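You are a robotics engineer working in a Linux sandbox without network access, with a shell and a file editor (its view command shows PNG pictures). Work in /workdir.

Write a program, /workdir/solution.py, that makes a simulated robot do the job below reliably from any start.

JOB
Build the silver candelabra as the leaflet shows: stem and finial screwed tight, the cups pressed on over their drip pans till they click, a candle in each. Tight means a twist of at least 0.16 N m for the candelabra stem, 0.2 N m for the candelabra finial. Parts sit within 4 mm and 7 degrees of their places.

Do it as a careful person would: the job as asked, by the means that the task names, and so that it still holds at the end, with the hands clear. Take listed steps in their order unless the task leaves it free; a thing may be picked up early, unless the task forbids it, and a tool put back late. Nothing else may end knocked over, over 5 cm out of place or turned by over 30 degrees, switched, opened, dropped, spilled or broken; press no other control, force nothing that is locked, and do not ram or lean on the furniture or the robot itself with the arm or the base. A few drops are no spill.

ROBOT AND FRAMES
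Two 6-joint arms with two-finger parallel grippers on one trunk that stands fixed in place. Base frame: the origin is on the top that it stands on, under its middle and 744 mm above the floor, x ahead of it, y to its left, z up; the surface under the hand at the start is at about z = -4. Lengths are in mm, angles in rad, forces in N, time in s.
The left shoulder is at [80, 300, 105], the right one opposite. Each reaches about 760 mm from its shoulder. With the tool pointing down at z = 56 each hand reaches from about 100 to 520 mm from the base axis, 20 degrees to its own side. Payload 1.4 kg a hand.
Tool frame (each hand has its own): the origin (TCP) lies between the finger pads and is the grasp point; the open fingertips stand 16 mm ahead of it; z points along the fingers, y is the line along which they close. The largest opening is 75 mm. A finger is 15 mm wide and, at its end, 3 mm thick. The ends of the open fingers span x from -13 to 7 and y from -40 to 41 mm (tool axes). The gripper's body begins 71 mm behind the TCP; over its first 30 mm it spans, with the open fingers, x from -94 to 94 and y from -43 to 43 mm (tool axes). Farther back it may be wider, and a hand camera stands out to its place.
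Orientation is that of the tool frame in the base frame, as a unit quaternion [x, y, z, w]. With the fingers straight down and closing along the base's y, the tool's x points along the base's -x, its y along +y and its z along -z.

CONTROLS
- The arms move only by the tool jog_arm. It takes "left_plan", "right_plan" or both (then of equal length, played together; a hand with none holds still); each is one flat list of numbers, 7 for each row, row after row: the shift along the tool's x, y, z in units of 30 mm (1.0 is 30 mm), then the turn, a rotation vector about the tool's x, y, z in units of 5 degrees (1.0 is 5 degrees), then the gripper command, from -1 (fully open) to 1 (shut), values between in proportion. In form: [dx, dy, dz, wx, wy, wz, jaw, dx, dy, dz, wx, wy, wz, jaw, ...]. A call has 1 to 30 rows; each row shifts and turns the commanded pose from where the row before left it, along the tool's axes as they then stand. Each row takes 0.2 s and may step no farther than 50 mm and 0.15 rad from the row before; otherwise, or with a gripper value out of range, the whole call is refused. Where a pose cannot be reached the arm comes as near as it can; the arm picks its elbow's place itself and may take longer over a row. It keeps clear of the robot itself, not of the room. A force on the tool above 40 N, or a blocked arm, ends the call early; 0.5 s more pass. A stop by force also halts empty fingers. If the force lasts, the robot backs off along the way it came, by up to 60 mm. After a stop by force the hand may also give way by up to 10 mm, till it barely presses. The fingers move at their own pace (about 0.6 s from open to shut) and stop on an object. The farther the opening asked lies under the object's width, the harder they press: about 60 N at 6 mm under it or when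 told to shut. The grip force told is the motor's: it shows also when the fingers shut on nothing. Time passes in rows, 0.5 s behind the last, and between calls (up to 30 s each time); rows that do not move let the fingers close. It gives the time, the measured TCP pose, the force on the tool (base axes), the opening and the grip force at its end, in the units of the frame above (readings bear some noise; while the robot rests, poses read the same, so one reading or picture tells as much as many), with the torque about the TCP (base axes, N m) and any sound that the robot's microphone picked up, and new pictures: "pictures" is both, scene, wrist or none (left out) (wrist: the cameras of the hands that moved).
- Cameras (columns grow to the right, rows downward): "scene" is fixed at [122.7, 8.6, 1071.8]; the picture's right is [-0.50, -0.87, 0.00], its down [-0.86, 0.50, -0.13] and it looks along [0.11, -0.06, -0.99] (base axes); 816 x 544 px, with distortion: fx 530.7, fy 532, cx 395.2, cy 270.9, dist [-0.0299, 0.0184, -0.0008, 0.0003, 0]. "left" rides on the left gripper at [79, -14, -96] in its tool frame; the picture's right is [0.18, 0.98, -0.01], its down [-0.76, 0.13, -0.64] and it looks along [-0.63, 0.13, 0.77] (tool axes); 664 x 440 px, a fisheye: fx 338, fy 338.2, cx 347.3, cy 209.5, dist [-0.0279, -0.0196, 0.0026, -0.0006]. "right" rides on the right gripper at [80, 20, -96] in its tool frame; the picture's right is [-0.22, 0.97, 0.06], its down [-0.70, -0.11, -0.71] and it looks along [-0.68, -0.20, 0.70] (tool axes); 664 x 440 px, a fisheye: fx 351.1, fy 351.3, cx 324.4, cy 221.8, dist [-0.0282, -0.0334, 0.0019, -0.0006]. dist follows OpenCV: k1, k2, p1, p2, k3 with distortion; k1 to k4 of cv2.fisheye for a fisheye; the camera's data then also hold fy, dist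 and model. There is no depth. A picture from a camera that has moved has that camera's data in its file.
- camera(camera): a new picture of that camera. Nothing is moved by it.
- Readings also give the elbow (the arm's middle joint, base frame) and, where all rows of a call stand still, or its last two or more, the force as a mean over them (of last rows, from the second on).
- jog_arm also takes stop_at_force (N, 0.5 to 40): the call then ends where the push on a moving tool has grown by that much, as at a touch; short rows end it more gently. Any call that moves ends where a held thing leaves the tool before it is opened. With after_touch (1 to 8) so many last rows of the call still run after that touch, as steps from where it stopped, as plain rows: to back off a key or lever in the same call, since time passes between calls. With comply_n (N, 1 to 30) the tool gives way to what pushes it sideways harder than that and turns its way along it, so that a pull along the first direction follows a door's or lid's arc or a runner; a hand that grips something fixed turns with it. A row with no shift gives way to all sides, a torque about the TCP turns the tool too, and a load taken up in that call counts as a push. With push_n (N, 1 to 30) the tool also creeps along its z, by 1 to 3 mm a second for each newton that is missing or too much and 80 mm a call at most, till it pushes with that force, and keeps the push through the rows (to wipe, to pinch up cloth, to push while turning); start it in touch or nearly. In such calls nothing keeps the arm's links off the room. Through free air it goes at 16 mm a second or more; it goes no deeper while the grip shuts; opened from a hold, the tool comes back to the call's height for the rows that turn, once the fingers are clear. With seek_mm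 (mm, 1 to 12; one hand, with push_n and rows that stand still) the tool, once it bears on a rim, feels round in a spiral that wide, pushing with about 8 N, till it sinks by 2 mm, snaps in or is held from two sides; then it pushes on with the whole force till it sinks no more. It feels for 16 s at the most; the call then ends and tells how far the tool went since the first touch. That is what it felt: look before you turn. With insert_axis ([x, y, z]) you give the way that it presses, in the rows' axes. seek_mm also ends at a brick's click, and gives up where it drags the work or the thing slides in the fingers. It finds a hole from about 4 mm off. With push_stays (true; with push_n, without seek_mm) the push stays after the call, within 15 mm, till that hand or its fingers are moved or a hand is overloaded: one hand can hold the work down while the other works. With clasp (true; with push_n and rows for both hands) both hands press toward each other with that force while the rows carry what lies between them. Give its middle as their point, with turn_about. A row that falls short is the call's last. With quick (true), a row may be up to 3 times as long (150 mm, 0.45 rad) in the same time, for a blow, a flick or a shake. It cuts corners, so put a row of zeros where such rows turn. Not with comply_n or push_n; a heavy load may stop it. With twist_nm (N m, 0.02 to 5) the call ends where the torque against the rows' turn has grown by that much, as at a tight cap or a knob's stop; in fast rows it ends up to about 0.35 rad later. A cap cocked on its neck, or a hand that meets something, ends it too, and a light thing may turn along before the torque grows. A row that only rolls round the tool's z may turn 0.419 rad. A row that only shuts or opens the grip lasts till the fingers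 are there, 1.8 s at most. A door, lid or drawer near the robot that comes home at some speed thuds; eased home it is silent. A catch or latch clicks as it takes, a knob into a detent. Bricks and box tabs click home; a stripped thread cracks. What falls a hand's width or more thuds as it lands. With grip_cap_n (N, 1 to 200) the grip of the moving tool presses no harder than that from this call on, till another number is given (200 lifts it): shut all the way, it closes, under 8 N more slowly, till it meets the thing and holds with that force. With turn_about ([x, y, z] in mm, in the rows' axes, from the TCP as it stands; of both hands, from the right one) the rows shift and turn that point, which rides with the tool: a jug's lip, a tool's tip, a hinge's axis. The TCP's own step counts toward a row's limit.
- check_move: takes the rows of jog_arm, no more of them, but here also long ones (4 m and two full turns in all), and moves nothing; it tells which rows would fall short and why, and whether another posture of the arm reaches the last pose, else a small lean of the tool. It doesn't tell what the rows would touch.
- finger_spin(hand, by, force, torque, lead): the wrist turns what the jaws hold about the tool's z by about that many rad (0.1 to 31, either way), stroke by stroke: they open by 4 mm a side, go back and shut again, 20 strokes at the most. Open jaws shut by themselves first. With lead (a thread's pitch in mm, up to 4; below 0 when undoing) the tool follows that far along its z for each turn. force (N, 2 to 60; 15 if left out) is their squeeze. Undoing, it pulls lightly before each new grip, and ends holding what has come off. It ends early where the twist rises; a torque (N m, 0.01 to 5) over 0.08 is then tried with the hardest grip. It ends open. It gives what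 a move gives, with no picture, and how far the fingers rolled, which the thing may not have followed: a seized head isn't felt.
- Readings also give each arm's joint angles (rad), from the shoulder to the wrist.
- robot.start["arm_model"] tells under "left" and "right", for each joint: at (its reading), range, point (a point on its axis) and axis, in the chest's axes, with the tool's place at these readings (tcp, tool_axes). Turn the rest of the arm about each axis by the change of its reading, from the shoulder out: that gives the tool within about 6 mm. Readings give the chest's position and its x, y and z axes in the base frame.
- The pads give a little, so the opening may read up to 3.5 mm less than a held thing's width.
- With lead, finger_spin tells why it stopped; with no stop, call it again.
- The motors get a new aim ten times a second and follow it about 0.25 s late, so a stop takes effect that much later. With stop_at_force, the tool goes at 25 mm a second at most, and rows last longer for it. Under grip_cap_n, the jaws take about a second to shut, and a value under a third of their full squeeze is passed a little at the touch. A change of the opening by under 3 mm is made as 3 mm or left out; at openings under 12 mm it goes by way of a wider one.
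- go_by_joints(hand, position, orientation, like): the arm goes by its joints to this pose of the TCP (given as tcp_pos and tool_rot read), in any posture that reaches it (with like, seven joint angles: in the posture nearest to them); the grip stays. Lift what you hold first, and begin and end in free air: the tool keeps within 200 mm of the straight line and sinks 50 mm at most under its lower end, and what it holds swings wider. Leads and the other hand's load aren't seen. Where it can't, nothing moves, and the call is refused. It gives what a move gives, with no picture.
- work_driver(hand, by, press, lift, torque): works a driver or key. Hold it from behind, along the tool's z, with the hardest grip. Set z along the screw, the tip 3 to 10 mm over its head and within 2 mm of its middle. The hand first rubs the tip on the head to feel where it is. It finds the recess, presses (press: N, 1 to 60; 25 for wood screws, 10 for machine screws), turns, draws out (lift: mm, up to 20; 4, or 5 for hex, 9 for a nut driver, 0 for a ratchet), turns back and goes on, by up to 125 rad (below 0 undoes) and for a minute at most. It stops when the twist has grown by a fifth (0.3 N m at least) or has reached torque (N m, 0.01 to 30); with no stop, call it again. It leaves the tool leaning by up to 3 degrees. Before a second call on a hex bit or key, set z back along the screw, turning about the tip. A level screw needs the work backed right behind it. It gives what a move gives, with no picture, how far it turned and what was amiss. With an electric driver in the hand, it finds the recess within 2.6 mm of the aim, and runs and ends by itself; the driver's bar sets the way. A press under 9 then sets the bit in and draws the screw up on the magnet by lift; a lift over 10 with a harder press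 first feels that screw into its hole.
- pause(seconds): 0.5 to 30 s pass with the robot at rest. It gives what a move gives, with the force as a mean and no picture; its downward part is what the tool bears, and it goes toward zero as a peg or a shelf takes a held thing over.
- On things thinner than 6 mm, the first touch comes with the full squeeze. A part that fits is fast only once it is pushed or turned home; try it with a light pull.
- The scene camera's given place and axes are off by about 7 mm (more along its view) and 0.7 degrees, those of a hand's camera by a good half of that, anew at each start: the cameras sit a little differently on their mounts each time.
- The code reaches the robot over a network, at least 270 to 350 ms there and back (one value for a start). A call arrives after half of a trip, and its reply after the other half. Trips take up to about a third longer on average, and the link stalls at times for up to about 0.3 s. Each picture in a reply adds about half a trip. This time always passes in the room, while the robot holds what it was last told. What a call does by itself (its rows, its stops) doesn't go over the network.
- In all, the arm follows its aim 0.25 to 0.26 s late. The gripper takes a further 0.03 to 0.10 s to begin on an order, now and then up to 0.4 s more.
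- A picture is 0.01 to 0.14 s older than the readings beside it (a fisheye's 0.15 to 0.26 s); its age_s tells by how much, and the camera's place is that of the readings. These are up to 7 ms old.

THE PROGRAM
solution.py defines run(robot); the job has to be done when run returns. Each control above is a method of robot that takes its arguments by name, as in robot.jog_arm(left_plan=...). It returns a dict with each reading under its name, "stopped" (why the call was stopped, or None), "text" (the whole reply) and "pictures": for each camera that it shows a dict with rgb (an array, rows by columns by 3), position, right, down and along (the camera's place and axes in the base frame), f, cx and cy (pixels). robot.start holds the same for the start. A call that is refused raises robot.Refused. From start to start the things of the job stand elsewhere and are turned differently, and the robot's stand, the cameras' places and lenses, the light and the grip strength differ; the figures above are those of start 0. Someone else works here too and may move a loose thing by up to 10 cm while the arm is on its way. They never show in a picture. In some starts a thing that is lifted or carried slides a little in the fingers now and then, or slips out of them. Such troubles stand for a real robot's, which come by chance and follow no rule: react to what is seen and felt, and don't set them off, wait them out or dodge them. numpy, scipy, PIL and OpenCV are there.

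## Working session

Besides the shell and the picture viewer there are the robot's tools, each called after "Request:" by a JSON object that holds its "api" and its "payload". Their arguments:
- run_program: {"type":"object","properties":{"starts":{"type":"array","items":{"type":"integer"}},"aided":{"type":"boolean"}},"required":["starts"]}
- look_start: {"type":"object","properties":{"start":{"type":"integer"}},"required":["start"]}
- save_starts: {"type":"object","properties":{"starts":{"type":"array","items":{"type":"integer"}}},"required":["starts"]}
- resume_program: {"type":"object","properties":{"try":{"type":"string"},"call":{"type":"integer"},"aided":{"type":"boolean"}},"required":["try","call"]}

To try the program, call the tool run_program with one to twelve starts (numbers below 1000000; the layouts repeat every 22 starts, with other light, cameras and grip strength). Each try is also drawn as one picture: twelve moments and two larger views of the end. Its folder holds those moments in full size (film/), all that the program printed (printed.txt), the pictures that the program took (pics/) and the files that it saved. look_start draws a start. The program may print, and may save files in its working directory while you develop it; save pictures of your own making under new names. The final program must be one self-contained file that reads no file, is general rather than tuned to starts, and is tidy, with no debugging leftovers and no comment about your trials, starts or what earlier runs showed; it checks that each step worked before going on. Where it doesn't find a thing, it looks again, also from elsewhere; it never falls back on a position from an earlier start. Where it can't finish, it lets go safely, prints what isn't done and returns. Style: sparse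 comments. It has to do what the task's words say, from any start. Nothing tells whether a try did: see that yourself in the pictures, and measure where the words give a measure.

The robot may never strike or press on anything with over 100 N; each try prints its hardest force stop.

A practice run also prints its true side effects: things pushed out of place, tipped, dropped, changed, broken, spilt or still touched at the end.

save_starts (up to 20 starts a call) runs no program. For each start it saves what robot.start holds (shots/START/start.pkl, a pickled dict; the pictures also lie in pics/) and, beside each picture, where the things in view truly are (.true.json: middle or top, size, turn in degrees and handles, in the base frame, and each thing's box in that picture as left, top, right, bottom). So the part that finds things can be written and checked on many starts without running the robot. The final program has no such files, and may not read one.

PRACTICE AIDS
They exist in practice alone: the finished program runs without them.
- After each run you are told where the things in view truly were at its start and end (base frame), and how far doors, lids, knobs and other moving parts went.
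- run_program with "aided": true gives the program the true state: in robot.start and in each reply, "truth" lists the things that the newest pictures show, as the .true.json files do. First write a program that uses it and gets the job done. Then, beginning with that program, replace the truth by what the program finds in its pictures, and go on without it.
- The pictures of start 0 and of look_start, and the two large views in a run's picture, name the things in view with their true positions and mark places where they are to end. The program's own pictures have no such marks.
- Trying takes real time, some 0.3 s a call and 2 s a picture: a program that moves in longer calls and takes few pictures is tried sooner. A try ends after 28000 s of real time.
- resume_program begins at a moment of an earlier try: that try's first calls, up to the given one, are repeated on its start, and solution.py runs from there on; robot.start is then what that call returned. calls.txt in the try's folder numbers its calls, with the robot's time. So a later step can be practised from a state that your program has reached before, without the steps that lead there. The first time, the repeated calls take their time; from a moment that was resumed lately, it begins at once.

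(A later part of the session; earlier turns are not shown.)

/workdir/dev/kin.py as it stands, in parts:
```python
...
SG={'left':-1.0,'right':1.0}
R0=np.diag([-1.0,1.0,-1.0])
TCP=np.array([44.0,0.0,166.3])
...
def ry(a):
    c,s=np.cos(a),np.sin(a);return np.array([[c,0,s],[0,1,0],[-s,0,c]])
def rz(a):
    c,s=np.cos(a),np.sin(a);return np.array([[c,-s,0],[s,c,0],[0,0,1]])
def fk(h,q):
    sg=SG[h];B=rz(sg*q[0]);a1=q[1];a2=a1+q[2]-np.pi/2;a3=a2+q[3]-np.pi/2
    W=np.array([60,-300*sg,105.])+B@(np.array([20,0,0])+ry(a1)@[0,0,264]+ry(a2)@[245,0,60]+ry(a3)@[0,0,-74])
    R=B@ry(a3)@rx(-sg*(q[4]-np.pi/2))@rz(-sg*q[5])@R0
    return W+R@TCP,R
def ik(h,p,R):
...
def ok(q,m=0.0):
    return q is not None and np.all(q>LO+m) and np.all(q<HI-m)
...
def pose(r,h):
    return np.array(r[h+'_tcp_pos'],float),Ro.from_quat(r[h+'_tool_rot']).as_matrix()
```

Request:
{"api": "run_program", "payload": {"starts": [0], "aided": true}}

```text
start 0: the program ran to its end; ended at 42 s after 13 calls; force stops 0; side effects: none; picture: runs/003_start0/film.png
truly, at the start (base frame, mm): candelabra foot middle [420.0, -33.0, 19.0], turned -105.0 degrees; candelabra hub middle [129.0, -17.0, 7.0], turned -159.0 degrees; candelabra arm middle [308.0, 127.0, 9.0], turned 5.0 degrees; drip pan middle [222.0, -205.0, 17.0], turned 53.0 degrees; red candle middle [224.0, -328.0, 51.0], turned 178.0 degrees; candelabra arm middle [220.0, 199.0, 11.0], turned -106.0 degrees; drip pan middle [302.0, -203.0, 17.0], turned 6.0 degrees; red candle middle [307.0, -355.0, 51.0], turned -177.0 degrees; candelabra arm middle [297.0, 265.0, 15.0], turned -109.0 degrees; drip pan middle [382.0, -200.0, 17.0], turned -7.0 degrees; red candle middle [387.0, -352.0, 51.0], turned 108.0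 degrees; candelabra arm middle [617.0, 263.0, 5.0], turned -153.0 degrees; drip pan middle [462.0, -197.0, 17.0], turned 87.0 degrees; red candle middle [467.0, -349.0, 51.0], turned -44.0 degrees; candelabra stem middle [441.0, 84.0, 11.0], turned -153.0 degrees; candelabra finial middle [156.0, 282.0, 9.0], turned 59.0 degrees
truly, at the end (base frame, mm): candelabra foot middle [420.0, -33.0, 19.0], turned -105.0 degrees; candelabra hub middle [129.0, -17.0, 7.0], turned -159.0 degrees; candelabra arm middle [308.0, 127.0, 9.0], turned 5.0 degrees; drip pan middle [222.0, -205.0, 17.0], turned 53.0 degrees; candelabra arm middle [220.0, 199.0, 11.0], turned -106.0 degrees; drip pan middle [302.0, -203.0, 17.0], turned 6.0 degrees; red candle middle [307.0, -355.0, 51.0], turned -177.0 degrees; candelabra arm middle [297.0, 265.0, 15.0], turned -109.0 degrees; drip pan middle [382.0, -200.0, 17.0], turned -7.0 degrees; red candle middle [387.0, -352.0, 51.0], turned 108.0 degrees; candelabra arm middle [617.0, 263.0, 5.0], turned -153.0 degrees; drip pan middle [462.0, -197.0, 17.0], turned 87.0 degrees; red candle middle [467.0, -349.0, 51.0], turned -44.0 degrees; candelabra stem middle [441.0, 84.0, 11.0], turned -153.0 degrees; candelabra finial middle [156.0, 282.0, 9.0], turned 59.0 degrees; candle cup middle [183.0, -120.0, 9.0], turned -32.0 degrees
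4, 200] [0.02 0.55 0.81 1.78 1.57 0.02]
bad [402, -294, 200] [0.02 0.56 0.8  1.79 1.57 0.02]
bad [403, -294, 200] [0.02 0.56 0.79 1.79 1.57 0.02]
bad [404, -294, 200] [0.02 0.57 0.78 1.8  1.57 0.02]
bad [405, -294, 200] [0.02 0.58 0.76 1.8  1.57 0.02]
bad [406, -294, 200] [0.02 0.58 0.75 1.8  1.57 0.02]
bad [406, -294, 201] [0.02 0.59 0.74 1.81 1.57 0.02]
bad [406, -294, 202] [0.02 0.59 0.73 1.82 1.57 0.02]
bad [406, -294, 203] [0.02 0.6  0.72 1.83 1.57 0.02]
bad [406, -294, 204] [0.02 0.6  0.71 1.83 1.57 0.02]
bad [406, -294, 205] [0.02 0.6  0.7  1.84 1.57 0.02]
bad [406, -294, 206] [0.02 0.61 0.69 1.85 1.57 0.02]
bad [406, -293, 206] [0.02 0.61 0.69 1.85 1.57 0.02]
bad [406, -292, 206] [0.02 0.61 0.69 1.85 1.57 0.02]
bad [406, -291, 206] [0.02 0.61 0.69 1.85 1.57 0.02]
bad [406, -290, 206] [0.03 0.61 0.69 1.85 1.57 0.03]
bad [406, -289, 206] [0.03 0.61 0.69 1.85 1.57 0.03]
bad [406, -288, 206] [0.03 0.61 0.69 1.85 1.57 0.03]
right cmd [ 420. -150.  220.] err [ 2.7  1.  -1.7] qerr [-0.15  0.6  -0.82  1.04 -0.18  0.64] F [1.8, 0.9, 0.6] None 8.0 5.7
right cmd [ 520. -120.  220.] err [-5.3 -4.  -7.2] qerr [-0.42 -1.07  1.77  0.67 -0.62  0.57] F [-2.1, -1.6, 0.7] None 10.8 2.0
right cmd [520.  20. 220.] err [-6.1 -2.7  4.4] qerr [ 0.07 -1.49  1.95 -1.43 -0.43  0.43] F [-2.7, -2.6, 0.3] None 13.4 1.9
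right cmd [520. -50. 150.] err [ 2.1  1.8 -1.9] qerr [ 0.27  1.05 -0.52 -0.92  0.54 -0.69] F [2.9, 2.1, -0.8] None 15.6 1.9
right cmd [420. -33. 140.] err [ -1.3   0.5 -14.8] qerr [ 0.32  1.12  1.28 -1.12  0.53  0.57] F [0.4, -0.2, -1.8] None 21.0 3.7
right cmd [420. -33.  80.] err [-0.7  1.6  8.4] qerr [ 0.43 -0.83 -0.48  0.64  0.53  0.57] F [0.7, 0.5, 1.7] None 23.0 1.8
right cmd [441.  84.  60.] err [-1.5 -3.3  4.4] qerr [-0.17 -1.61  2.14 -1.36 -0.38 -0.49] F [-3.1, -3.6, -0.9] None 25.6 2.1
right cmd [308. 127.  60.] err [-0.1 -2.4 -8.9] qerr [-0.31  1.1  -0.15  0.66 -0.67 -0.64] F [1.9, 3.9, 0.6] None 28.3 2.0
right cmd [230. -20.  60.] err [-2.3  0.6 -1.8] qerr [ 0.41  0.61 -0.5   0.69 -0.1   0.09] F [1.5, 2.1, 0.6] None 31.5 2.5
right cmd [129. -17.  60.] err [-0.2 -5.1 -9.2] qerr [ 0.18  0.46  1.39 -0.78  0.85  0.96] F [0.9, -0.9, -2.2] None 33.9 1.9
right cmd [ 300. -150.  200.] err [-0.5  0.5 -7.6] qerr [ 0.33  0.63  0.96 -0.41  0.31 -0.06] F [-0.7, -0.9, -2.3] None 37.5 2.1
bad [200, 282, 200] [ 0.1  -0.28  1.76  1.66  1.57  0.1 ]
left cmd [156. 282.  60.] err [19.2  1.3 17.6] qerr [-1.83  4.98 -6.53  2.1  -0.62 -2.11] F [1.3, 1.0, 1.3] None 41.2 3.1
```

```bash
cd /workdir; ls runs/003_start0 runs/003_start0/pics; cat runs/003_start0/calls.txt | cut -c1-200 | head -5; cat > dev/mont.py <<'E'
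import sys
from PIL import Image
def mont(files,cols=2,scale=1,out='/tmp/m.png'):
    I=[Image.open(f).convert('RGB') for f in files]
    I=[i.resize((int(i.width*scale),int(i.height*scale)),Image.LANCZOS) for i in I]
    w=max(i.width for i in I);h=max(i.height for i in I)
    W=Image.new('RGB',(w*cols,h*((len(I)+cols-1)//cols)))
    for k,i in enumerate(I): W.paste(i,((k%cols)*w,(k//cols)*h))
    W.save(out)
if __name__=='__main__': mont(sys.argv[3:],int(sys.argv[1]),float(sys.argv[2]))
E
python3 dev/mont.py 3 1 $(ls runs/003_start0/pics/*right.png runs/003_start0/pics/*left.png | grep -v 000_)
```

```text
runs/003_start0:
calls.txt
film
film.png
log.pkl
pics
printed.txt
solution.py

runs/003_start0/pics:
000_left.json
000_left.png
000_right.json
000_right.png
000_scene.json
000_scene.png
003_right.json
003_right.png
003_scene.json
003_scene.png
004_right.json
004_right.png
005_right.json
005_right.png
007_right.json
007_right.png
008_right.json
008_right.png
010_right.json
010_right.png
011_right.json
011_right.png
012_right.json
012_right.png
014_right.json
014_right.png
015_right.json
015_right.png
018_left.json
018_left.png
018_scene.json
018_scene.png
1 6.7 s jog_arm
2 8.0 s jog_arm
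3 10.8 s jog_arm
4 13.4 s jog_arm
5 15.6 s jog_arm
```

View /tmp/m.png

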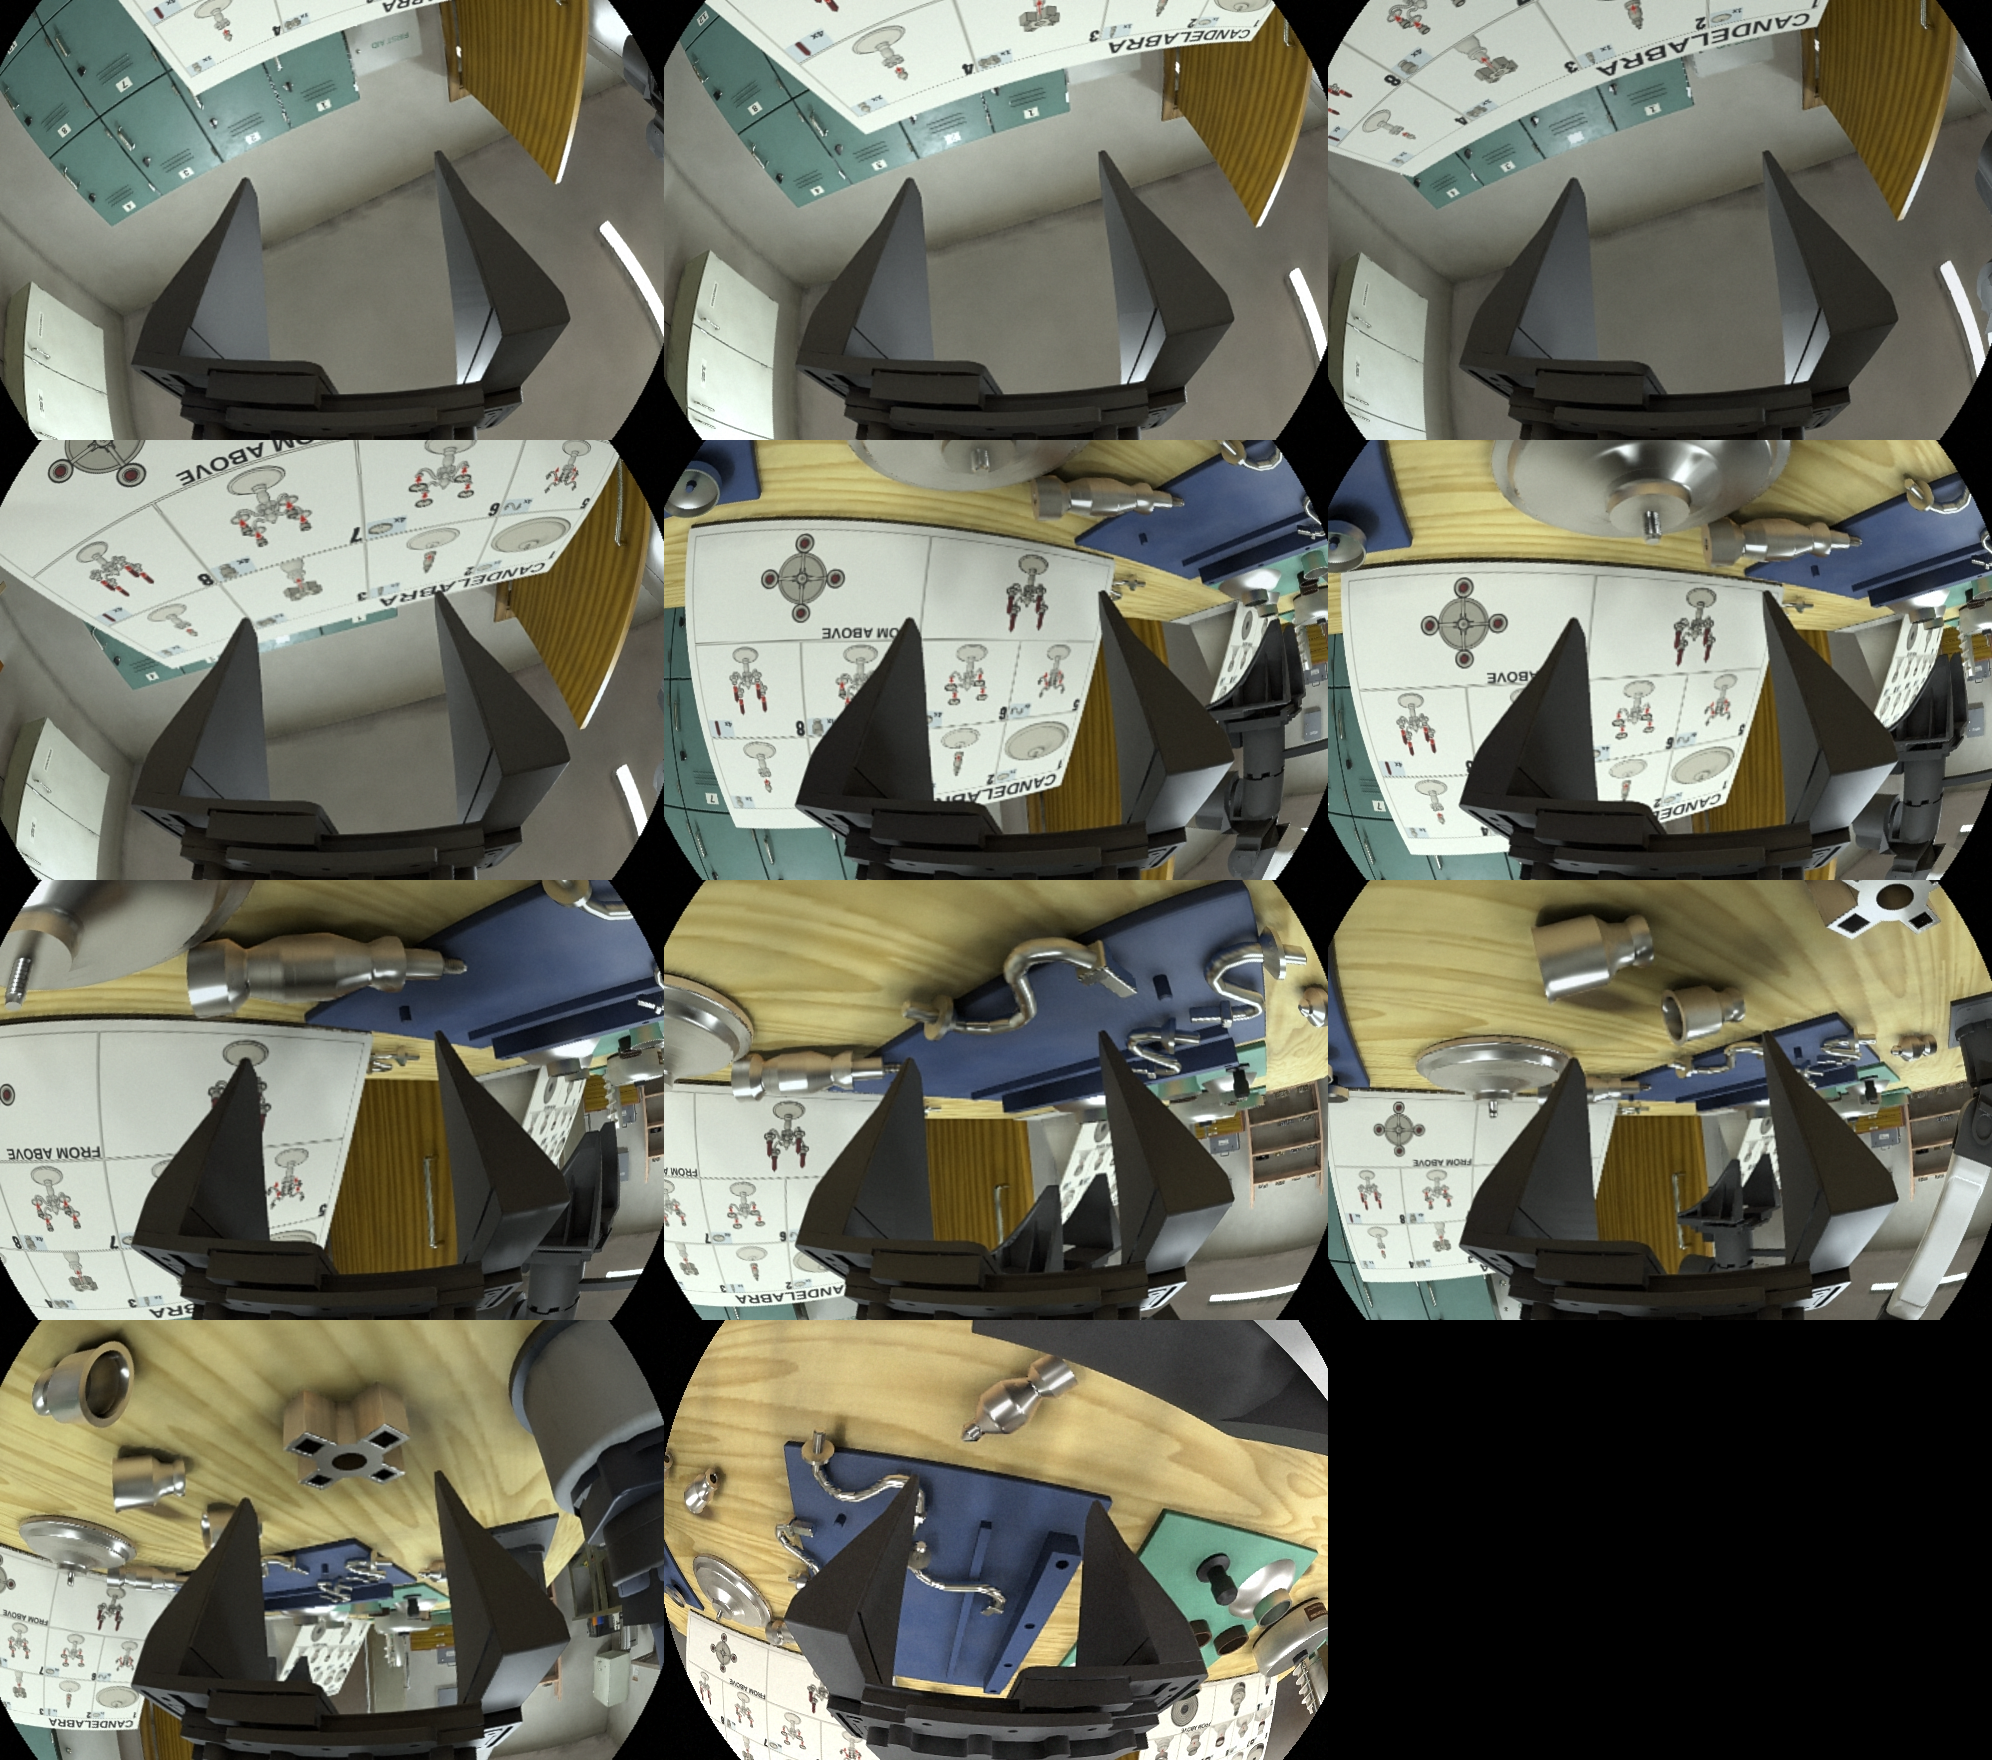

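```bash
cd /workdir
cat > dev/base.py <<'E'
import time,pickle
np.set_printoptions(precision=2,suppress=True,linewidth=170)
class Dev:
    def __init__(s,robot):
        s.robot=robot;s.r=robot.start;s.log=[];s.cmd={h:pose(s.r,h) for h in SG};s.keep(None,None)
    def keep(s,h,q):
        e={a:b for a,b in s.r.items() if a!='pictures'};e['h']=h;e['qc']=q;e['pics']={}
        for k,c in (s.r.get('pictures') or {}).items():
            import cv2
            fn='im%03d_%s.png'%(len(s.log),k);cv2.imwrite(fn,c['rgb'][...,::-1])
            e['pics'][k]=dict({a:b for a,b in c.items() if a!='rgb'},file=fn)
        s.log.append(e);pickle.dump(s.log,open('log.pkl','wb'))
    def go(s,h,q,jaw=-1,still=2,say=True,**k):
        p,R=s.cmd[h];q0=ik(h,p,R);p1,R1=fk(h,q)
        n=int(max(np.abs(q-q0).max()/0.12,np.linalg.norm(p1-p)/35,Ro.from_matrix(R.T@R1).magnitude()/0.1))+1
        while True:
            rows=[];p,R=s.cmd[h]
            for i in range(1,n+1):
                p1,R1=fk(h,q0+(q-q0)*i/n)
                rows+=list(R.T@(p1-p)/30)+list(Ro.from_matrix(R.T@R1).as_rotvec()/np.radians(5))+[jaw]
                p,R=p1,R1
            A=np.reshape(rows,(-1,7))
            if np.linalg.norm(A[:,:3],axis=1).max()<1.6 and np.linalg.norm(A[:,3:6],axis=1).max()<1.68: break
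            n+=1
        rows+=[0,0,0,0,0,0,jaw]*still
        t=time.time()
        while rows:
            s.r=r=s.robot.jog_arm(**{h+'_plan':[float(v) for v in rows[:210]]},**(k if len(rows)<=210 else {}));rows=rows[210:]
        s.cmd[h]=(p,R);pm,Rm=pose(r,h)
        if say: print(h[0],pm,'err',pm-p,'qerr',np.degrees(ik(h,pm,Rm)-q),r[h+'_ft_force'],r['stopped'],r['time'],round(time.time()-t,1))
        s.keep(h,q)
        return r
def ori(yaw=0,pitch=0,roll=0):
    return rz(np.radians(yaw))@ry(-np.radians(pitch))@rz(np.radians(roll))@R0
E
cat > dev/e2.py <<'E'
def run(robot):
    D=Dev(robot);rng=np.random.default_rng(1)
    print(robot.check_move(right_plan=[0,0,0,0,0,0,-1])['text'])
    print(robot.check_move(right_plan=[0,0,-10,0,0,0,-1]))
    h='right'
    q=ik(h,np.array([350,-250,160.]),ori(10,15))
    print(D.go(h,q)['text'])
    for i in range(2): D.go(h,q)
    for d in [0.3]*10+[-0.3]*12:
        q=q+np.radians(d)*np.array([1,-1,1,-1,1,1]);D.go(h,q,still=0)
    for h in ('right','left'):
        sg=SG[h];Q=[]
        while len(Q)<26:
            psi=rng.uniform(-25,45)*sg;r=rng.uniform(200,430)
            p=np.array([60+r*np.cos(np.radians(psi)),-300*sg+r*np.sin(np.radians(psi)),rng.uniform(145,220)])
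            R=ori(psi+rng.uniform(-110,110),rng.uniform(-50,25),rng.uniform(-20,20))
            q=ik(h,p,R)
            if ok(q,0.05) and (p-R@TCP)[0]<520 and (p-R@TCP)[1]*sg<-40: Q.append(q)
        cur=ik(h,*D.cmd[h])
        while Q:
            cur=Q.pop(int(np.argmin([np.abs(a-cur).max() for a in Q])))
            D.go(h,cur,pictures='wrist',say=False)
        D.go(h,ik(h,np.array([300,-450*sg,170.]),ori(-30*sg,15)),pictures='both')
E
cat dev/kin.py dev/base.py dev/e2.py > solution.py
```

```text
(no output)
```

Request:
{"api": "run_program", "payload": {"starts": [0,4], "aided": true}}

```text
start 0: the program ran to its end; ended at 180 s after 82 calls; force stops 0; side effects: none; picture: runs/004_start0/film.png
truly, at the start (base frame, mm): candelabra foot middle [420.0, -33.0, 19.0], turned -105.0 degrees; candelabra hub middle [129.0, -17.0, 7.0], turned -159.0 degrees; candelabra arm middle [308.0, 127.0, 9.0], turned 5.0 degrees; drip pan middle [222.0, -205.0, 17.0], turned 53.0 degrees; red candle middle [224.0, -328.0, 51.0], turned 178.0 degrees; candelabra arm middle [220.0, 199.0, 11.0], turned -106.0 degrees; drip pan middle [302.0, -203.0, 17.0], turned 6.0 degrees; red candle middle [307.0, -355.0, 51.0], turned -177.0 degrees; candelabra arm middle [297.0, 265.0, 15.0], turned -109.0 degrees; drip pan middle [382.0, -200.0, 17.0], turned -7.0 degrees; red candle middle [387.0, -352.0, 51.0], turned 108.0 degrees; candelabra arm middle [617.0, 263.0, 5.0], turned -153.0 degrees; drip pan middle [462.0, -197.0, 17.0], turned 87.0 degrees; red candle middle [467.0, -349.0, 51.0], turned -44.0 degrees; candelabra stem middle [441.0, 84.0, 11.0], turned -153.0 degrees; candelabra finial middle [156.0, 282.0, 9.0], turned 59.0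 degrees
truly, at the end (base frame, mm): candelabra foot middle [420.0, -33.0, 19.0], turned -105.0 degrees; candelabra hub middle [129.0, -17.0, 7.0], turned -159.0 degrees; candelabra arm middle [308.0, 127.0, 9.0], turned 5.0 degrees; drip pan middle [222.0, -205.0, 17.0], turned 53.0 degrees; red candle middle [224.0, -328.0, 51.0], turned 178.0 degrees; candelabra arm middle [220.0, 199.0, 11.0], turned -106.0 degrees; drip pan middle [302.0, -203.0, 17.0], turned 6.0 degrees; red candle middle [307.0, -355.0, 51.0], turned -177.0 degrees; candelabra arm middle [297.0, 265.0, 15.0], turned -109.0 degrees; drip pan middle [382.0, -200.0, 17.0], turned -7.0 degrees; red candle middle [387.0, -352.0, 51.0], turned 108.0 degrees; candelabra arm middle [617.0, 263.0, 5.0], turned -153.0 degrees; drip pan middle [462.0, -197.0, 17.0], turned 87.0 degrees; red candle middle [467.0, -349.0, 51.0], turned -44.0 degrees; candelabra stem middle [441.0, 84.0, 11.0], turned -153.0 degrees; candelabra finial middle [156.0, 282.0, 9.0], turned 59.0 degrees
 -0.58 -0.58] [3.1, 0.3, 2.3] None 9.8 0.5
r [ 349.9 -246.9  160. ] err [ 1.21 -1.23 -0.66] qerr [-0.56  1.11 -1.06  0.93 -0.75 -0.96] [2.6, 0.0, 1.7] None 10.8 0.5
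r [ 349.1 -245.2  160.8] err [ 0.68 -0.39  0.  ] qerr [-0.4   0.91 -0.99  0.92 -0.77 -0.86] [1.8, -0.4, 1.3] None 11.9 0.8
r [ 349.4 -245.1  160.6] err [ 1.25 -1.15 -0.34] qerr [-0.62  1.18 -1.21  1.06 -0.92 -1.1 ] [3.8, -0.7, 2.1] None 12.9 0.5
r [ 348.2 -243.6  160.3] err [ 0.32 -0.51 -0.78] qerr [-0.42  0.78 -0.68  0.71 -0.77 -0.86] [2.7, -0.1, 0.5] None 13.9 0.5
r [ 348.7 -243.6  160.3] err [ 1.09 -1.37 -0.92] qerr [-0.67  1.08 -0.97  0.88 -0.92 -1.03] [2.8, 0.0, 1.7] None 15.0 0.5
r [ 347.6 -242.6  160.7] err [ 0.26 -1.22 -0.67] qerr [-0.5   0.93 -0.88  0.96 -0.71 -0.94] [2.7, 0.2, 1.2] None 16.0 0.5
r [ 348.2 -242.6  160.8] err [ 0.59 -0.37 -0.42] qerr [-0.29  0.53 -0.49  0.41 -0.5  -0.6 ] [2.0, -0.2, 1.5] None 17.3 0.9
r [ 348.2 -242.9  160.7] err [ 0.32  0.19 -0.38] qerr [-0.05  0.32 -0.26  0.21 -0.23 -0.36] [0.9, 0.9, 0.0] None 18.3 0.5
r [ 348.3 -243.4  160.7] err [ 0.15  0.55 -0.24] qerr [ 0.14  0.02  0.04 -0.09  0.05 -0.05] [1.1, 0.8, -0.7] None 19.3 0.5
r [ 348.3 -243.9  160.6] err [-0.12  0.91 -0.2 ] qerr [ 0.33 -0.31  0.39 -0.42  0.34  0.26] [-1.2, 0.9, 0.3] None 20.4 0.5
r [ 348.4 -244.4  160.5] err [-0.29  1.27 -0.16] qerr [ 0.52 -0.61  0.72 -0.74  0.62  0.57] [-1.9, 0.5, -0.7] None 21.4 0.5
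r [ 347.9 -246.   160.4] err [-1.05  0.53 -0.13] qerr [ 0.35 -0.9   1.   -0.83  0.59  0.81] [-1.0, -0.4, -1.2] None 22.5 0.8
r [ 346.8 -246.   158.5] err [-2.42  1.4  -1.89] qerr [ 0.71 -0.72  1.18 -0.67  0.91  1.08] [-2.2, 0.3, -2.3] None 23.5 0.5
r [ 346.8 -246.7  158.3] err [-2.68  1.56 -1.96] qerr [ 0.72 -0.77  1.24 -0.68  0.87  1.13] [-3.0, -0.1, -2.4] None 24.6 0.5
r [ 346.6 -247.5  158.6] err [-3.14  1.63 -1.53] qerr [ 0.81 -1.04  1.44 -0.81  0.97  1.13] [-3.4, -0.3, -2.1] None 25.6 0.5
r [ 347.7 -248.5  158.1] err [-2.3  1.5 -1.9] qerr [ 0.63 -0.66  1.11 -0.63  0.75  1.05] [-3.3, 0.9, -1.3] None 26.6 0.5
r [ 347.6 -250.2  158.4] err [-2.66  0.67 -1.47] qerr [ 0.54 -0.94  1.32 -0.76  0.81  0.87] [-2.7, -1.1, -1.2] None 27.7 0.9
r [ 347.8 -251.1  158.6] err [-2.72  0.64 -1.15] qerr [ 0.45 -1.04  1.36 -0.8   0.65  0.84] [-2.5, 0.7, -2.0] None 28.7 0.5
r [ 295.7 -442.8  168.2] err [-4.3  7.2 -1.8] qerr [ 0.38 -0.71  1.04  0.71 -0.48  0.8 ] [-2.8, 1.3, -2.1] None 99.3 3.3
l [301.3 450.2 169.9] err [ 1.3  0.2 -0.1] qerr [ 0.34  0.98 -1.01  0.8   0.22 -0.64] [1.2, 0.9, 1.8] None 179.7 4.3

start 4: the program ran to its end; ended at 184 s after 82 calls; force stops 0; side effects: none; picture: runs/004_start4/film.png
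truly, at the start (base frame, mm): candelabra foot middle [329.0, -80.0, 16.0], turned -91.0 degrees; candelabra hub middle [118.0, -22.0, 4.0], turned -165.0 degrees; candelabra arm middle [451.0, 211.0, 9.0], turned 40.0 degrees; drip pan middle [206.0, -260.0, 14.0], turned 59.0 degrees; red candle middle [214.0, -412.0, 48.0], turned -46.0 degrees; candelabra arm middle [346.0, 176.0, 9.0], turned 135.0 degrees; drip pan middle [286.0, -256.0, 14.0], turned 160.0 degrees; red candle middle [294.0, -407.0, 48.0], turned -43.0 degrees; candelabra arm middle [209.0, 236.0, 9.0], turned 158.0 degrees; drip pan middle [366.0, -251.0, 14.0], turned 15.0 degrees; red candle middle [382.0, -374.0, 48.0], turned 9.0 degrees; candelabra arm middle [468.0, 84.0, 6.0], turned 175.0 degrees; drip pan middle [446.0, -247.0, 14.0], turned -137.0 degrees; red candle middle [461.0, -371.0, 48.0], turned 108.0 degrees; candelabra stem middle [460.0, -127.0, 7.0], turned -133.0 degrees; candelabra finial middle [465.0, -26.0, 6.0], turned -51.0 degrees
truly, at the end (base frame, mm): candelabra foot middle [329.0, -80.0, 16.0], turned -91.0 degrees; candelabra hub middle [118.0, -22.0, 4.0], turned -165.0 degrees; candelabra arm middle [451.0, 211.0, 9.0], turned 40.0 degrees; drip pan middle [206.0, -260.0, 14.0], turned 59.0 degrees; red candle middle [214.0, -412.0, 48.0], turned -46.0 degrees; candelabra arm middle [346.0, 176.0, 9.0], turned 135.0 degrees; drip pan middle [286.0, -256.0, 14.0], turned 160.0 degrees; red candle middle [294.0, -407.0, 48.0], turned -43.0 degrees; candelabra arm middle [209.0, 236.0, 9.0], turned 158.0 degrees; drip pan middle [366.0, -251.0, 14.0], turned 15.0 degrees; red candle middle [382.0, -374.0, 48.0], turned 9.0 degrees; candelabra arm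 middle [468.0, 84.0, 6.0], turned 175.0 degrees; drip pan middle [446.0, -247.0, 14.0], turned -137.0 degrees; red candle middle [461.0, -371.0, 48.0], turned 108.0 degrees; candelabra stem middle [460.0, -127.0, 7.0], turned -133.0 degrees; candelabra finial middle [465.0, -26.0, 6.0], turned -51.0 degrees
 -0.63] [3.0, 0.6, 1.1] None 10.1 0.6
r [ 349.3 -245.8  159.6] err [ 0.61 -0.13 -1.06] qerr [-0.35  1.22 -1.1   1.09 -0.68 -0.54] [3.2, -0.3, 3.0] None 11.2 0.6
r [ 349.9 -245.7  160.3] err [ 1.48 -0.89 -0.5 ] qerr [-0.56  1.27 -1.26  1.06 -0.8  -0.78] [3.2, -0.6, 2.0] None 12.3 0.8
r [ 349.  -244.4  160.5] err [ 0.85 -0.45 -0.44] qerr [-0.35  1.14 -1.15  1.07 -0.59 -0.65] [2.5, 0.4, 2.0] None 13.4 0.6
r [ 348.8 -243.9  160.2] err [ 0.92 -0.81 -0.88] qerr [-0.48  1.21 -1.13  1.07 -0.67 -0.58] [3.0, -0.3, 1.5] None 14.4 0.6
r [ 348.  -242.7  159.7] err [ 0.39 -0.47 -1.52] qerr [-0.26  0.99 -0.75  0.79 -0.48 -0.79] [2.4, 0.1, 1.0] None 15.7 0.6
r [ 348.4 -242.4  159.6] err [ 1.06 -1.02 -1.77] qerr [-0.6   1.28 -1.01  0.95 -0.84 -0.77] [3.6, 0.3, 2.2] None 16.8 0.5
r [ 348.5 -242.5  159.6] err [ 0.89 -0.27 -1.62] qerr [-0.32  0.99 -0.71  0.63 -0.55 -0.5 ] [2.3, -0.1, 1.8] None 17.9 0.8
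r [ 348.5 -242.8  159.6] err [ 0.62  0.29 -1.48] qerr [-0.15  0.55 -0.26  0.19 -0.36 -0.2 ] [1.6, 0.0, -0.1] None 19.0 0.6
r [ 348.5 -242.9  159.7] err [ 0.35  1.05 -1.24] qerr [ 0.13  0.25  0.02 -0.08 -0.07  0.08] [1.2, 0.6, 1.2] None 20.3 0.6
r [ 348.8 -243.5  159.4] err [ 0.38  1.31 -1.4 ] qerr [ 0.35  0.11  0.21 -0.3   0.32  0.42] [-0.8, -0.4, -1.1] None 21.4 0.5
r [ 348.9 -243.7  159.4] err [ 0.21  1.97 -1.26] qerr [ 0.54 -0.19  0.51 -0.62  0.48  0.63] [-0.8, -0.1, -0.4] None 22.5 0.6
r [ 348.1 -244.9  159.3] err [-0.85  1.63 -1.23] qerr [ 0.57 -0.52  0.84 -0.71  0.54  0.57] [-2.8, 0.3, -1.2] None 23.6 0.8
r [ 347.9 -246.3  159.2] err [-1.32  1.1  -1.19] qerr [ 0.59 -0.82  1.16 -0.92  0.77  0.72] [-1.8, -0.3, -2.0] None 24.7 0.6
r [ 346.8 -247.9  158.4] err [-2.68  0.36 -1.86] qerr [ 0.29 -0.74  1.18 -0.58  0.37  0.55] [-2.6, -0.4, -1.7] None 25.8 0.5
r [ 347.7 -248.5  158.6] err [-2.04  0.63 -1.53] qerr [ 0.51 -0.65  1.02 -0.58  0.71  0.53] [-3.3, 0.9, -2.0] None 26.9 0.5
r [ 347.7 -249.3  158.4] err [-2.3  0.7 -1.6] qerr [ 0.59 -0.89  1.3  -0.81  0.81  0.52] [-1.9, -0.6, -1.5] None 27.9 0.6
r [ 348.4 -250.1  158.8] err [-1.86  0.77 -1.07] qerr [ 0.46 -0.66  0.93 -0.55  0.66  0.81] [-2.4, -0.4, -2.7] None 29.0 0.8
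r [ 348.3 -250.4  159.3] err [-2.22  1.34 -0.45] qerr [ 0.64 -0.66  0.8  -0.38  0.76  0.79] [-3.4, -0.7, -1.8] None 30.1 0.5
r [ 295.7 -444.4  168.9] err [-4.3  5.6 -1.1] qerr [ 0.01 -0.33  0.5   1.06 -0.78  0.21] [-1.6, 1.9, -2.4] None 102.0 3.1
l [299.8 450.7 169.1] err [-0.2  0.7 -0.9] qerr [ 0.46  0.78 -0.62  0.67  0.87 -0.6 ] [2.1, 1.1, 1.1] None 183.4 4.4
```

```bash
cd /workdir; ls runs; head -c 6500 $(ls -d runs/*_start0 | tail -1)/printed.txt
```

```text
003_start0
004_start0
004_start4
every row is in reach
{'stopped': None, 'text': 'right hand would fall short: row 1 (row 1: joint 4 at its end (1 is at the shoulder); short by 275.0 mm and 0.0 rad; no clear posture reaches the last pose from here)', 'right hand would fall short': 'row 1 (row 1: joint 4 at its end (1 is at the shoulder); short by 275.0 mm and 0.0 rad; no clear posture reaches the last pose from here)', 'truth': [{'name': 'candelabra foot', 'centre': [420.0, -33.0, 19.0], 'size': [140.0, 140.0, 47.0], 'yaw': -105.0, 'tilt': 0, 'foot_top_z': [-4.0, 43.0]}, {'name': 'candelabra hub', 'centre': [129.0, -17.0, 7.0], 'size': [56.0, 56.0, 22.0], 'yaw': -159.0, 'tilt': 0, 'foot_top_z': [-4.0, 18.0]}, {'name': 'candelabra arm', 'centre': [308.0, 127.0, 9.0], 'size': [92.0, 22.0, 60.0], 'yaw': 5.0, 'tilt': 97, 'foot_top_z': [-6.0, 25.0]}, {'name': 'drip pan', 'centre': [222.0, -205.0, 17.0], 'size': [52.0, 52.0, 11.0], 'yaw': 53.0, 'tilt': 0, 'foot_top_z': [12.0, 23.0]}, {'name': 'red candle', 'centre': [224.0, -328.0, 51.0], 'size': [20.0, 20.0, 94.0], 'yaw': 178.0, 'tilt': 0, 'foot_top_z': [4.0, 98.0]}, {'name': 'candelabra arm', 'centre': [220.0, 199.0, 11.0], 'size': [92.0, 22.0, 60.0], 'yaw': -106.0, 'tilt': 82, 'foot_top_z': [-5.0, 27.0]}, {'name': 'drip pan', 'centre': [302.0, -203.0, 17.0], 'size':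 [52.0, 52.0, 11.0], 'yaw': 6.0, 'tilt': 0, 'foot_top_z': [12.0, 23.0]}, {'name': 'red candle', 'centre': [307.0, -355.0, 51.0], 'size': [20.0, 20.0, 94.0], 'yaw': -177.0, 'tilt': 0, 'foot_top_z': [4.0, 98.0]}, {'name': 'candelabra arm', 'centre': [297.0, 265.0, 15.0], 'size': [92.0, 22.0, 60.0], 'yaw': -109.0, 'tilt': 73, 'foot_top_z': [-10.0, 40.0]}, {'name': 'drip pan', 'centre': [382.0, -200.0, 17.0], 'size': [52.0, 52.0, 11.0], 'yaw': -7.0, 'tilt': 0, 'foot_top_z': [12.0, 23.0]}, {'name': 'red candle', 'centre': [387.0, -352.0, 51.0], 'size': [20.0, 20.0, 94.0], 'yaw': 108.0, 'tilt': 0, 'foot_top_z': [4.0, 98.0]}, {'name': 'candelabra arm', 'centre': [617.0, 263.0, 5.0], 'size': [92.0, 22.0, 60.0], 'yaw': -153.0, 'tilt': 82, 'foot_top_z': [-11.0, 20.0]}, {'name': 'drip pan', 'centre': [462.0, -197.0, 17.0], 'size': [52.0, 52.0, 11.0], 'yaw': 87.0, 'tilt': 0, 'foot_top_z': [12.0, 23.0]}, {'name': 'red candle', 'centre': [467.0, -349.0, 51.0], 'size': [20.0, 20.0, 94.0], 'yaw': -44.0, 'tilt': 0, 'foot_top_z': [4.0, 98.0]}, {'name': 'candelabra stem', 'centre': [441.0, 84.0, 11.0], 'size': [32.0, 32.0, 119.0], 'yaw': -153.0, 'tilt': 91, 'foot_top_z': [-12.0, 35.0]}, {'name': 'candelabra finial', 'centre': [156.0, 282.0, 9.0], 'size': [27.0, 27.0, 68.0], 'yaw': 59.0, 'tilt': 85, 'foot_top_z': [-11.0, 30.0]}], 'pictures': {}}
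r [ 350.1 -250.6  159.7] err [ 0.1 -0.6 -0.3] qerr [-0.52  0.6  -0.59  0.64 -0.6   0.42] [2.3, 0.2, 1.6] None 2.7 1.1
time: 2.7
left_tcp_pos: [396.8, 293.9, 116.8]
left_tool_rot: [0.0, 1.0, -0.005, -0.004]
left_ft_force: [0.0, -0.4, -1.4]
left_mean force: [0.04, -0.14, 0.12]
left_ft_torque: [0.0, 0.0, -0.02]
left_opening: 75.1
left_grasp_force: 0.0
left_joint angles: [0.01, 0.433, 0.0, 1.332, 1.386, 1.56, 0.012]
left_elbow: [191.0, 298.1, 344.9]
right_tcp_pos: [350.1, -250.6, 159.7]
right_tool_rot: [-0.079, 0.989, 0.016, 0.124]
right_ft_force: [2.3, 0.2, 1.6]
right_mean force: [2.13, -0.02, 1.69]
right_ft_torque: [0.01, 0.03, -0.05]
right_opening: 75.1
right_grasp_force: 0.0
right_joint angles: [0.162, 0.026, 0.0, 1.646, 1.216, 1.56, 0.003]
right_elbow: [87.0, -296.0, 369.0]
right joints allow a turn about the tool's z of: [2.094, -2.094]
chest position: [0.0, 0.0, 105.1]
chest axes: [[1.0, 0.0, 0.0], [0.0, 1.0, 0.0], [0.0, 0.0, 1.0]]
r [ 350.1 -250.4  159.4] err [ 0.1 -0.4 -0.6] qerr [-0.47  0.6  -0.52  0.57 -0.61  0.35] [1.9, 0.2, 2.0] None 4.1 0.7
r [ 350.1 -250.4  159.4] err [ 0.1 -0.4 -0.6] qerr [-0.47  0.6  -0.52  0.57 -0.61  0.35] [3.2, 0.0, 1.8] None 5.6 0.7
r [ 349.9 -249.1  159.6] err [ 0.16  0.03 -0.53] qerr [-0.51  0.91 -0.88  0.92 -0.85  0.19] [1.9, -0.1, 2.1] None 6.6 0.9
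r [ 349.9 -248.3  158.8] err [ 0.42 -0.04 -1.46] qerr [-0.36  1.03 -0.8   0.82 -0.61 -0.07] [1.9, 0.7, 1.6] None 7.7 0.6
r [ 349.9 -248.2  159.2] err [ 0.68 -0.8  -1.19] qerr [-0.4   1.06 -0.89  0.88 -0.51 -0.4 ] [2.5, -0.1, 2.6] None 8.7 0.5
r [ 349.3 -246.8  159.7] err [ 0.35 -0.27 -0.83] qerr [-0.3   0.88 -0.78  0.79 -0.58 -0.58] [3.1, 0.3, 2.3] None 9.8 0.5
r [ 349.9 -246.9  160. ] err [ 1.21 -1.23 -0.66] qerr [-0.56  1.11 -1.06  0.93 -0.75 -0.96] [2.6, 0.0, 1.7] None 10.8 0.5
r [ 349.1 -245.2  160.8] err [ 0.68 -0.39  0.  ] qerr [-0.4   0.91 -0.99  0.92 -0.77 -0.86] [1.8, -0.4, 1.3] None 11.9 0.8
r [ 349.4 -245.1  160.6] err [ 1.25 -1.15 -0.34] qerr [-0.62  1.18 -1.21  1.06 -0.92 -1.1 ] [3.8, -0.7, 2.1] None 12.9 0.5
r [ 348.2 -243.6  160.3] err [ 0.32 -0.51 -0.78] qerr [-0.42  0.78 -0.68  0.71 -0.77 -0.86] [2.7, -0.1, 0.5] None 13.9 0.5
r [ 348.7 -243.6  160.3] err [ 1.09 -1.37 -0.92] qerr [-0.67  1.08 -0.97  0.88 -0.92 -1.03] [2.8, 0.0, 1.7] None 15.0 0.5
r [ 347.6 -242.6  160.7] err [ 0.26 -1.22 -0.67] qerr [-0.5   0.93 -0.88  0.96 -0.71 -0.94] [2.7, 0.2, 1.2] None 16.0 0.5
r [ 348.2 -242.6  160.8] err [ 0.59 -0.37 -0.42] qerr [-0.29  0.53 -0.49  0.41 -0.5  -0.6 ] [2.0, -0.2, 1.5] None 17.3 0.9
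r [ 348.2 -242.9  160.7] err [ 0.32  0.19 -0.38] qerr [-0.05  0.32 -0.26  0.21 -0.23 -0.36] [0.9, 0.9, 0.0] None 18.3 0.5
r [ 348.3 -243.4  160.7] err [ 0.15  0.55 -0.24] qerr [ 0.14  0.02  0.04 -0.09  0.05 -0.05] [1.1, 0.8, -0.7] None 19.3 0.5
r [ 348.3 -243.9  160.6] err [-0.12  0.91 -0.2 ] qerr [ 0.33 -0.31  0.39 -0.42  0.34  0.26] [-1.2, 0.9, 0.3] None 20.4 0.5
r [ 348.4 -244.4  160.5] err [-0.29  1.27 -0.16] qerr [ 0.52 -0.61  0.72 -0.74  0.62  0.57] [-1.9, 0.5, -0.7] None 21.4 0.5
r [ 347.9 -246.   160.4] err [-1.05  0.53 -0.13] qerr [ 0.35 -0.9   1.   -0.83  0.59  0.81] [-1.0, -0.4, -1.2] None 22.5 0.8
r [ 346.8 -246.   158.5] err [-2.42  1.4  -1.89] qerr [ 0.71 -0.72  1.18 -0.67  0.91  1.08] [-2.2, 0.3, -2.3] None 23.5 0.5
r [ 346.8 -246.7  158.3] err [-2.68  1.56 -1.96] qerr [ 0.72 -0.77  1.24 -0.68  0.87  1.13] [-3.0, -0.1, -2.4] None 24.6 0.5
r [ 346.6 -247.5  158.6] err [-3.14  1.63 -1.53] qerr [ 0.81 -1.04  1.44 -0.81  0.97  1.13] [-3.4, -0.3, -2.1] None 25.6 0.5
r [ 347.7 -248.5  158.1] err [-2.3  1.5 -1.9] qerr [ 0.63 -0.66  1.11 -0.63  0.75  1.05] [-3.3, 0.9, -1.3] None 26.6 0.5
r [ 347.6 -250.2  158.4] err [-2.66  0.67 -1.47] qerr [ 0.54 -0.94  1.32 -0.76  0.81  0.87] [-2.7, -1.1, -1.2] None 27.7 0.9
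r [ 347.8 -251.1  158.6] err [-2.72  0.64 -1.15] qerr [ 0.45 -1.04  1.36 -0.8   0.65 
```

```bash
cd /workdir; cat > dev/cam.py <<'E'
import numpy as np, cv2
from scipy.spatial.transform import Rotation as Ro
class Cam:
    def __init__(s,c):
        s.p=np.array(c['position'],float);R=np.array([c['right'],c['down'],c['along']],float).T
        u,_,v=np.linalg.svd(R);s.R=u@v
        s.f=np.array([c['f'],c.get('fy',c['f'])]);s.c=np.array([c['cx'],c['cy']]);s.k=np.array(c['dist'],float);s.fish=c['model']=='fisheye'
    def pix(s,X):
        if s.fish:
            r=np.hypot(X[...,0],X[...,1])+1e-9;t=np.minimum(np.arctan2(r,X[...,2]),1.35);t2=t*t;k=s.k
            g=t*(1+t2*(k[0]+t2*(k[1]+t2*(k[2]+t2*k[3]))))/r
            return X[...,:2]*g[...,None]*s.f+s.c
        x=X[...,0]/X[...,2];y=X[...,1]/X[...,2];r2=x*x+y*y;k=s.k;g=1+r2*(k[0]+r2*(k[1]+r2*k[4]))
        return np.stack([x*g+2*k[2]*x*y+k[3]*(r2+2*x*x),y*g+k[2]*(r2+2*y*y)+2*k[3]*x*y],-1)*s.f+s.c
    def proj(s,P): return s.pix((np.asarray(P,float)-s.p)@s.R)
    def local(s,uv):
        d=(np.asarray(uv,float)-s.c)/s.f;k=s.k
        if s.fish:
            r=np.linalg.norm(d,axis=-1)+1e-12;t=r.copy()
            for _ in range(12):
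                t2=t*t;t=np.minimum(r/(1+t2*(k[0]+t2*(k[1]+t2*(k[2]+t2*k[3])))),1.35)
            return np.concatenate([d*(np.sin(t)/r)[...,None],np.cos(t)[...,None]],-1)
        X=np.concatenate([d,np.ones(d.shape[:-1]+(1,))],-1)
        for _ in range(8): X[...,:2]+=d-(s.pix(X)-s.c)/s.f
        return X/np.linalg.norm(X,axis=-1,keepdims=True)
    def ray(s,uv): return s.local(uv)@s.R.T
    def hit(s,uv,z):
        d=s.ray(uv);return s.p+d*((z-s.p[2])/d[...,2])[...,None]
E
cat > dev/sfm.py <<'E'
import sys,pickle;sys.path.insert(0,'/workdir/dev')
from kin import *;from cam import *
np.set_printoptions(precision=2,suppress=True,linewidth=170)
def load(d):
    V=[]
    for e in pickle.load(open(d+'/log.pkl','rb')):
        for k,c in e['pics'].items():
            v=Cam(c);v.h=k;v.e=e;v.img=cv2.imread(d+'/'+c['file']);v.file=c['file'];V.append(v)
    return V
def ortho(v,z,res=1.0,box=(0,700,-700,700)):
    xs=np.arange(box[0],box[1],res);ys=np.arange(box[2],box[3],res)
    P=np.stack(np.broadcast_arrays(xs[:,None],ys[None,:],z),-1).astype(float)
    X=(P-v.p)@v.R;uv=v.pix(X).astype(np.float32);n=np.linalg.norm(X,axis=-1)
    o=cv2.remap(v.img,uv[...,0],uv[...,1],cv2.INTER_LINEAR)
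    m=(X[...,2]/n>0.5)&((v.p[2]-z)/n>0.5)&(o.max(-1)>0)
    return o,m
if __name__=='__main__':
    d=sys.argv[1];z=float(sys.argv[2]);V=load(d);sift=cv2.SIFT_create(contrastThreshold=0.008,edgeThreshold=20)
    for i,v in enumerate(V):
        o,m=ortho(v,z)
        if i in (3,6,12,40): cv2.imwrite(f'/tmp/o{i}.png',o*m[...,None])
        g=cv2.cvtColor(o,cv2.COLOR_BGR2GRAY)
        m&=(o[...,2].astype(int)-o[...,0]>15)&(g>70)
        m=cv2.erode(m.astype(np.uint8),np.ones((9,9)))
        k,v.des=sift.detectAndCompute(o[...,0],m)
        v.xy=np.array([[a.pt[1],a.pt[0]-700,z] for a in k]).reshape(-1,3);v.uv=v.proj(v.xy)
    M=[];bf=cv2.BFMatcher()
    for i,a in enumerate(V):
        for j,b in enumerate(V[:i]):
            if len(a.xy)<10 or len(b.xy)<10: continue
            mask=(np.linalg.norm(a.xy[:,None]-b.xy[None],axis=-1)<60).astype(np.uint8)
            mm=[m[0] for m in bf.knnMatch(a.des,b.des,2,mask) if len(m)==2 and m[0].distance<0.8*m[1].distance]
            if len(mm)<10: continue
            ia=np.array([m.queryIdx for m in mm]);ib=np.array([m.trainIdx for m in mm])
            H,inl=cv2.findHomography(a.xy[ia,:2],b.xy[ib,:2],cv2.RANSAC,1.5)
            if H is None or inl.sum()<12: continue
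            inl=inl.ravel()>0;M.append((i,j,a.uv[ia[inl]],b.uv[ib[inl]]))
    print([len(v.xy) for v in V]);print([sum(len(m[2]) for m in M if i in m[:2]) for i in range(len(V))])
    pickle.dump(M,open(d+'/M.pkl','wb'))
E
time python3 dev/sfm.py runs/004_start0 -4;python3 dev/mont.py 2 0.7 /tmp/o{3,6,12,40}.png;  python3 dev/sfm.py runs/004_start4 -7
```

```text
[3785, 627, 1046, 389, 544, 499, 571, 688, 575, 651, 575, 968, 1227, 1047, 638, 680, 486, 491, 520, 401, 552, 364, 447, 1164, 1372, 1459, 1316, 1202, 1263, 4088, 323, 1425, 1462, 1275, 418, 2212, 2462, 2074, 1111, 1741, 2272, 1627, 1955, 1515, 2329, 2358, 2706, 1385, 891, 1614, 2788, 2270, 2139, 1826, 1705, 2010, 2447, 4255, 1203]
[4029, 1020, 779, 616, 709, 804, 948, 1093, 903, 821, 918, 839, 1366, 1218, 570, 828, 378, 469, 658, 552, 724, 536, 818, 988, 1299, 1442, 1787, 1331, 1857, 4747, 496, 945, 1295, 872, 404, 1726, 1831, 1269, 773, 1244, 1485, 1300, 1743, 1269, 2338, 2505, 1949, 948, 568, 814, 2366, 1625, 1783, 1484, 1167, 1398, 1663, 4802, 795]
[4248, 1097, 909, 821, 888, 971, 1312, 1408, 1072, 1226, 1006, 1570, 1545, 1613, 661, 952, 887, 1077, 935, 526, 716, 433, 517, 1815, 2274, 2508, 2133, 1766, 1860, 4569, 562, 792, 1002, 949, 256, 1313, 1521, 1512, 647, 1029, 954, 803, 831, 657, 1284, 1364, 1744, 751, 755, 919, 1422, 930, 1215, 1035, 1474, 1501, 1102, 4895, 695]
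[2957, 989, 932, 775, 885, 1029, 1229, 1191, 927, 1039, 907, 1192, 1558, 1231, 362, 1052, 606, 546, 660, 328, 632, 167, 454, 1433, 2370, 2244, 2118, 1680, 2261, 3455, 410, 716, 1487, 772, 198, 2068, 2535, 1549, 622, 1357, 981, 1327, 1265, 856, 2520, 2541, 2049, 732, 642, 628, 2258, 878, 1893, 1558, 1292, 1082, 1081, 3799, 717]
real	2m8.544s
user	1m55.094s
sys	0m18.100s
```

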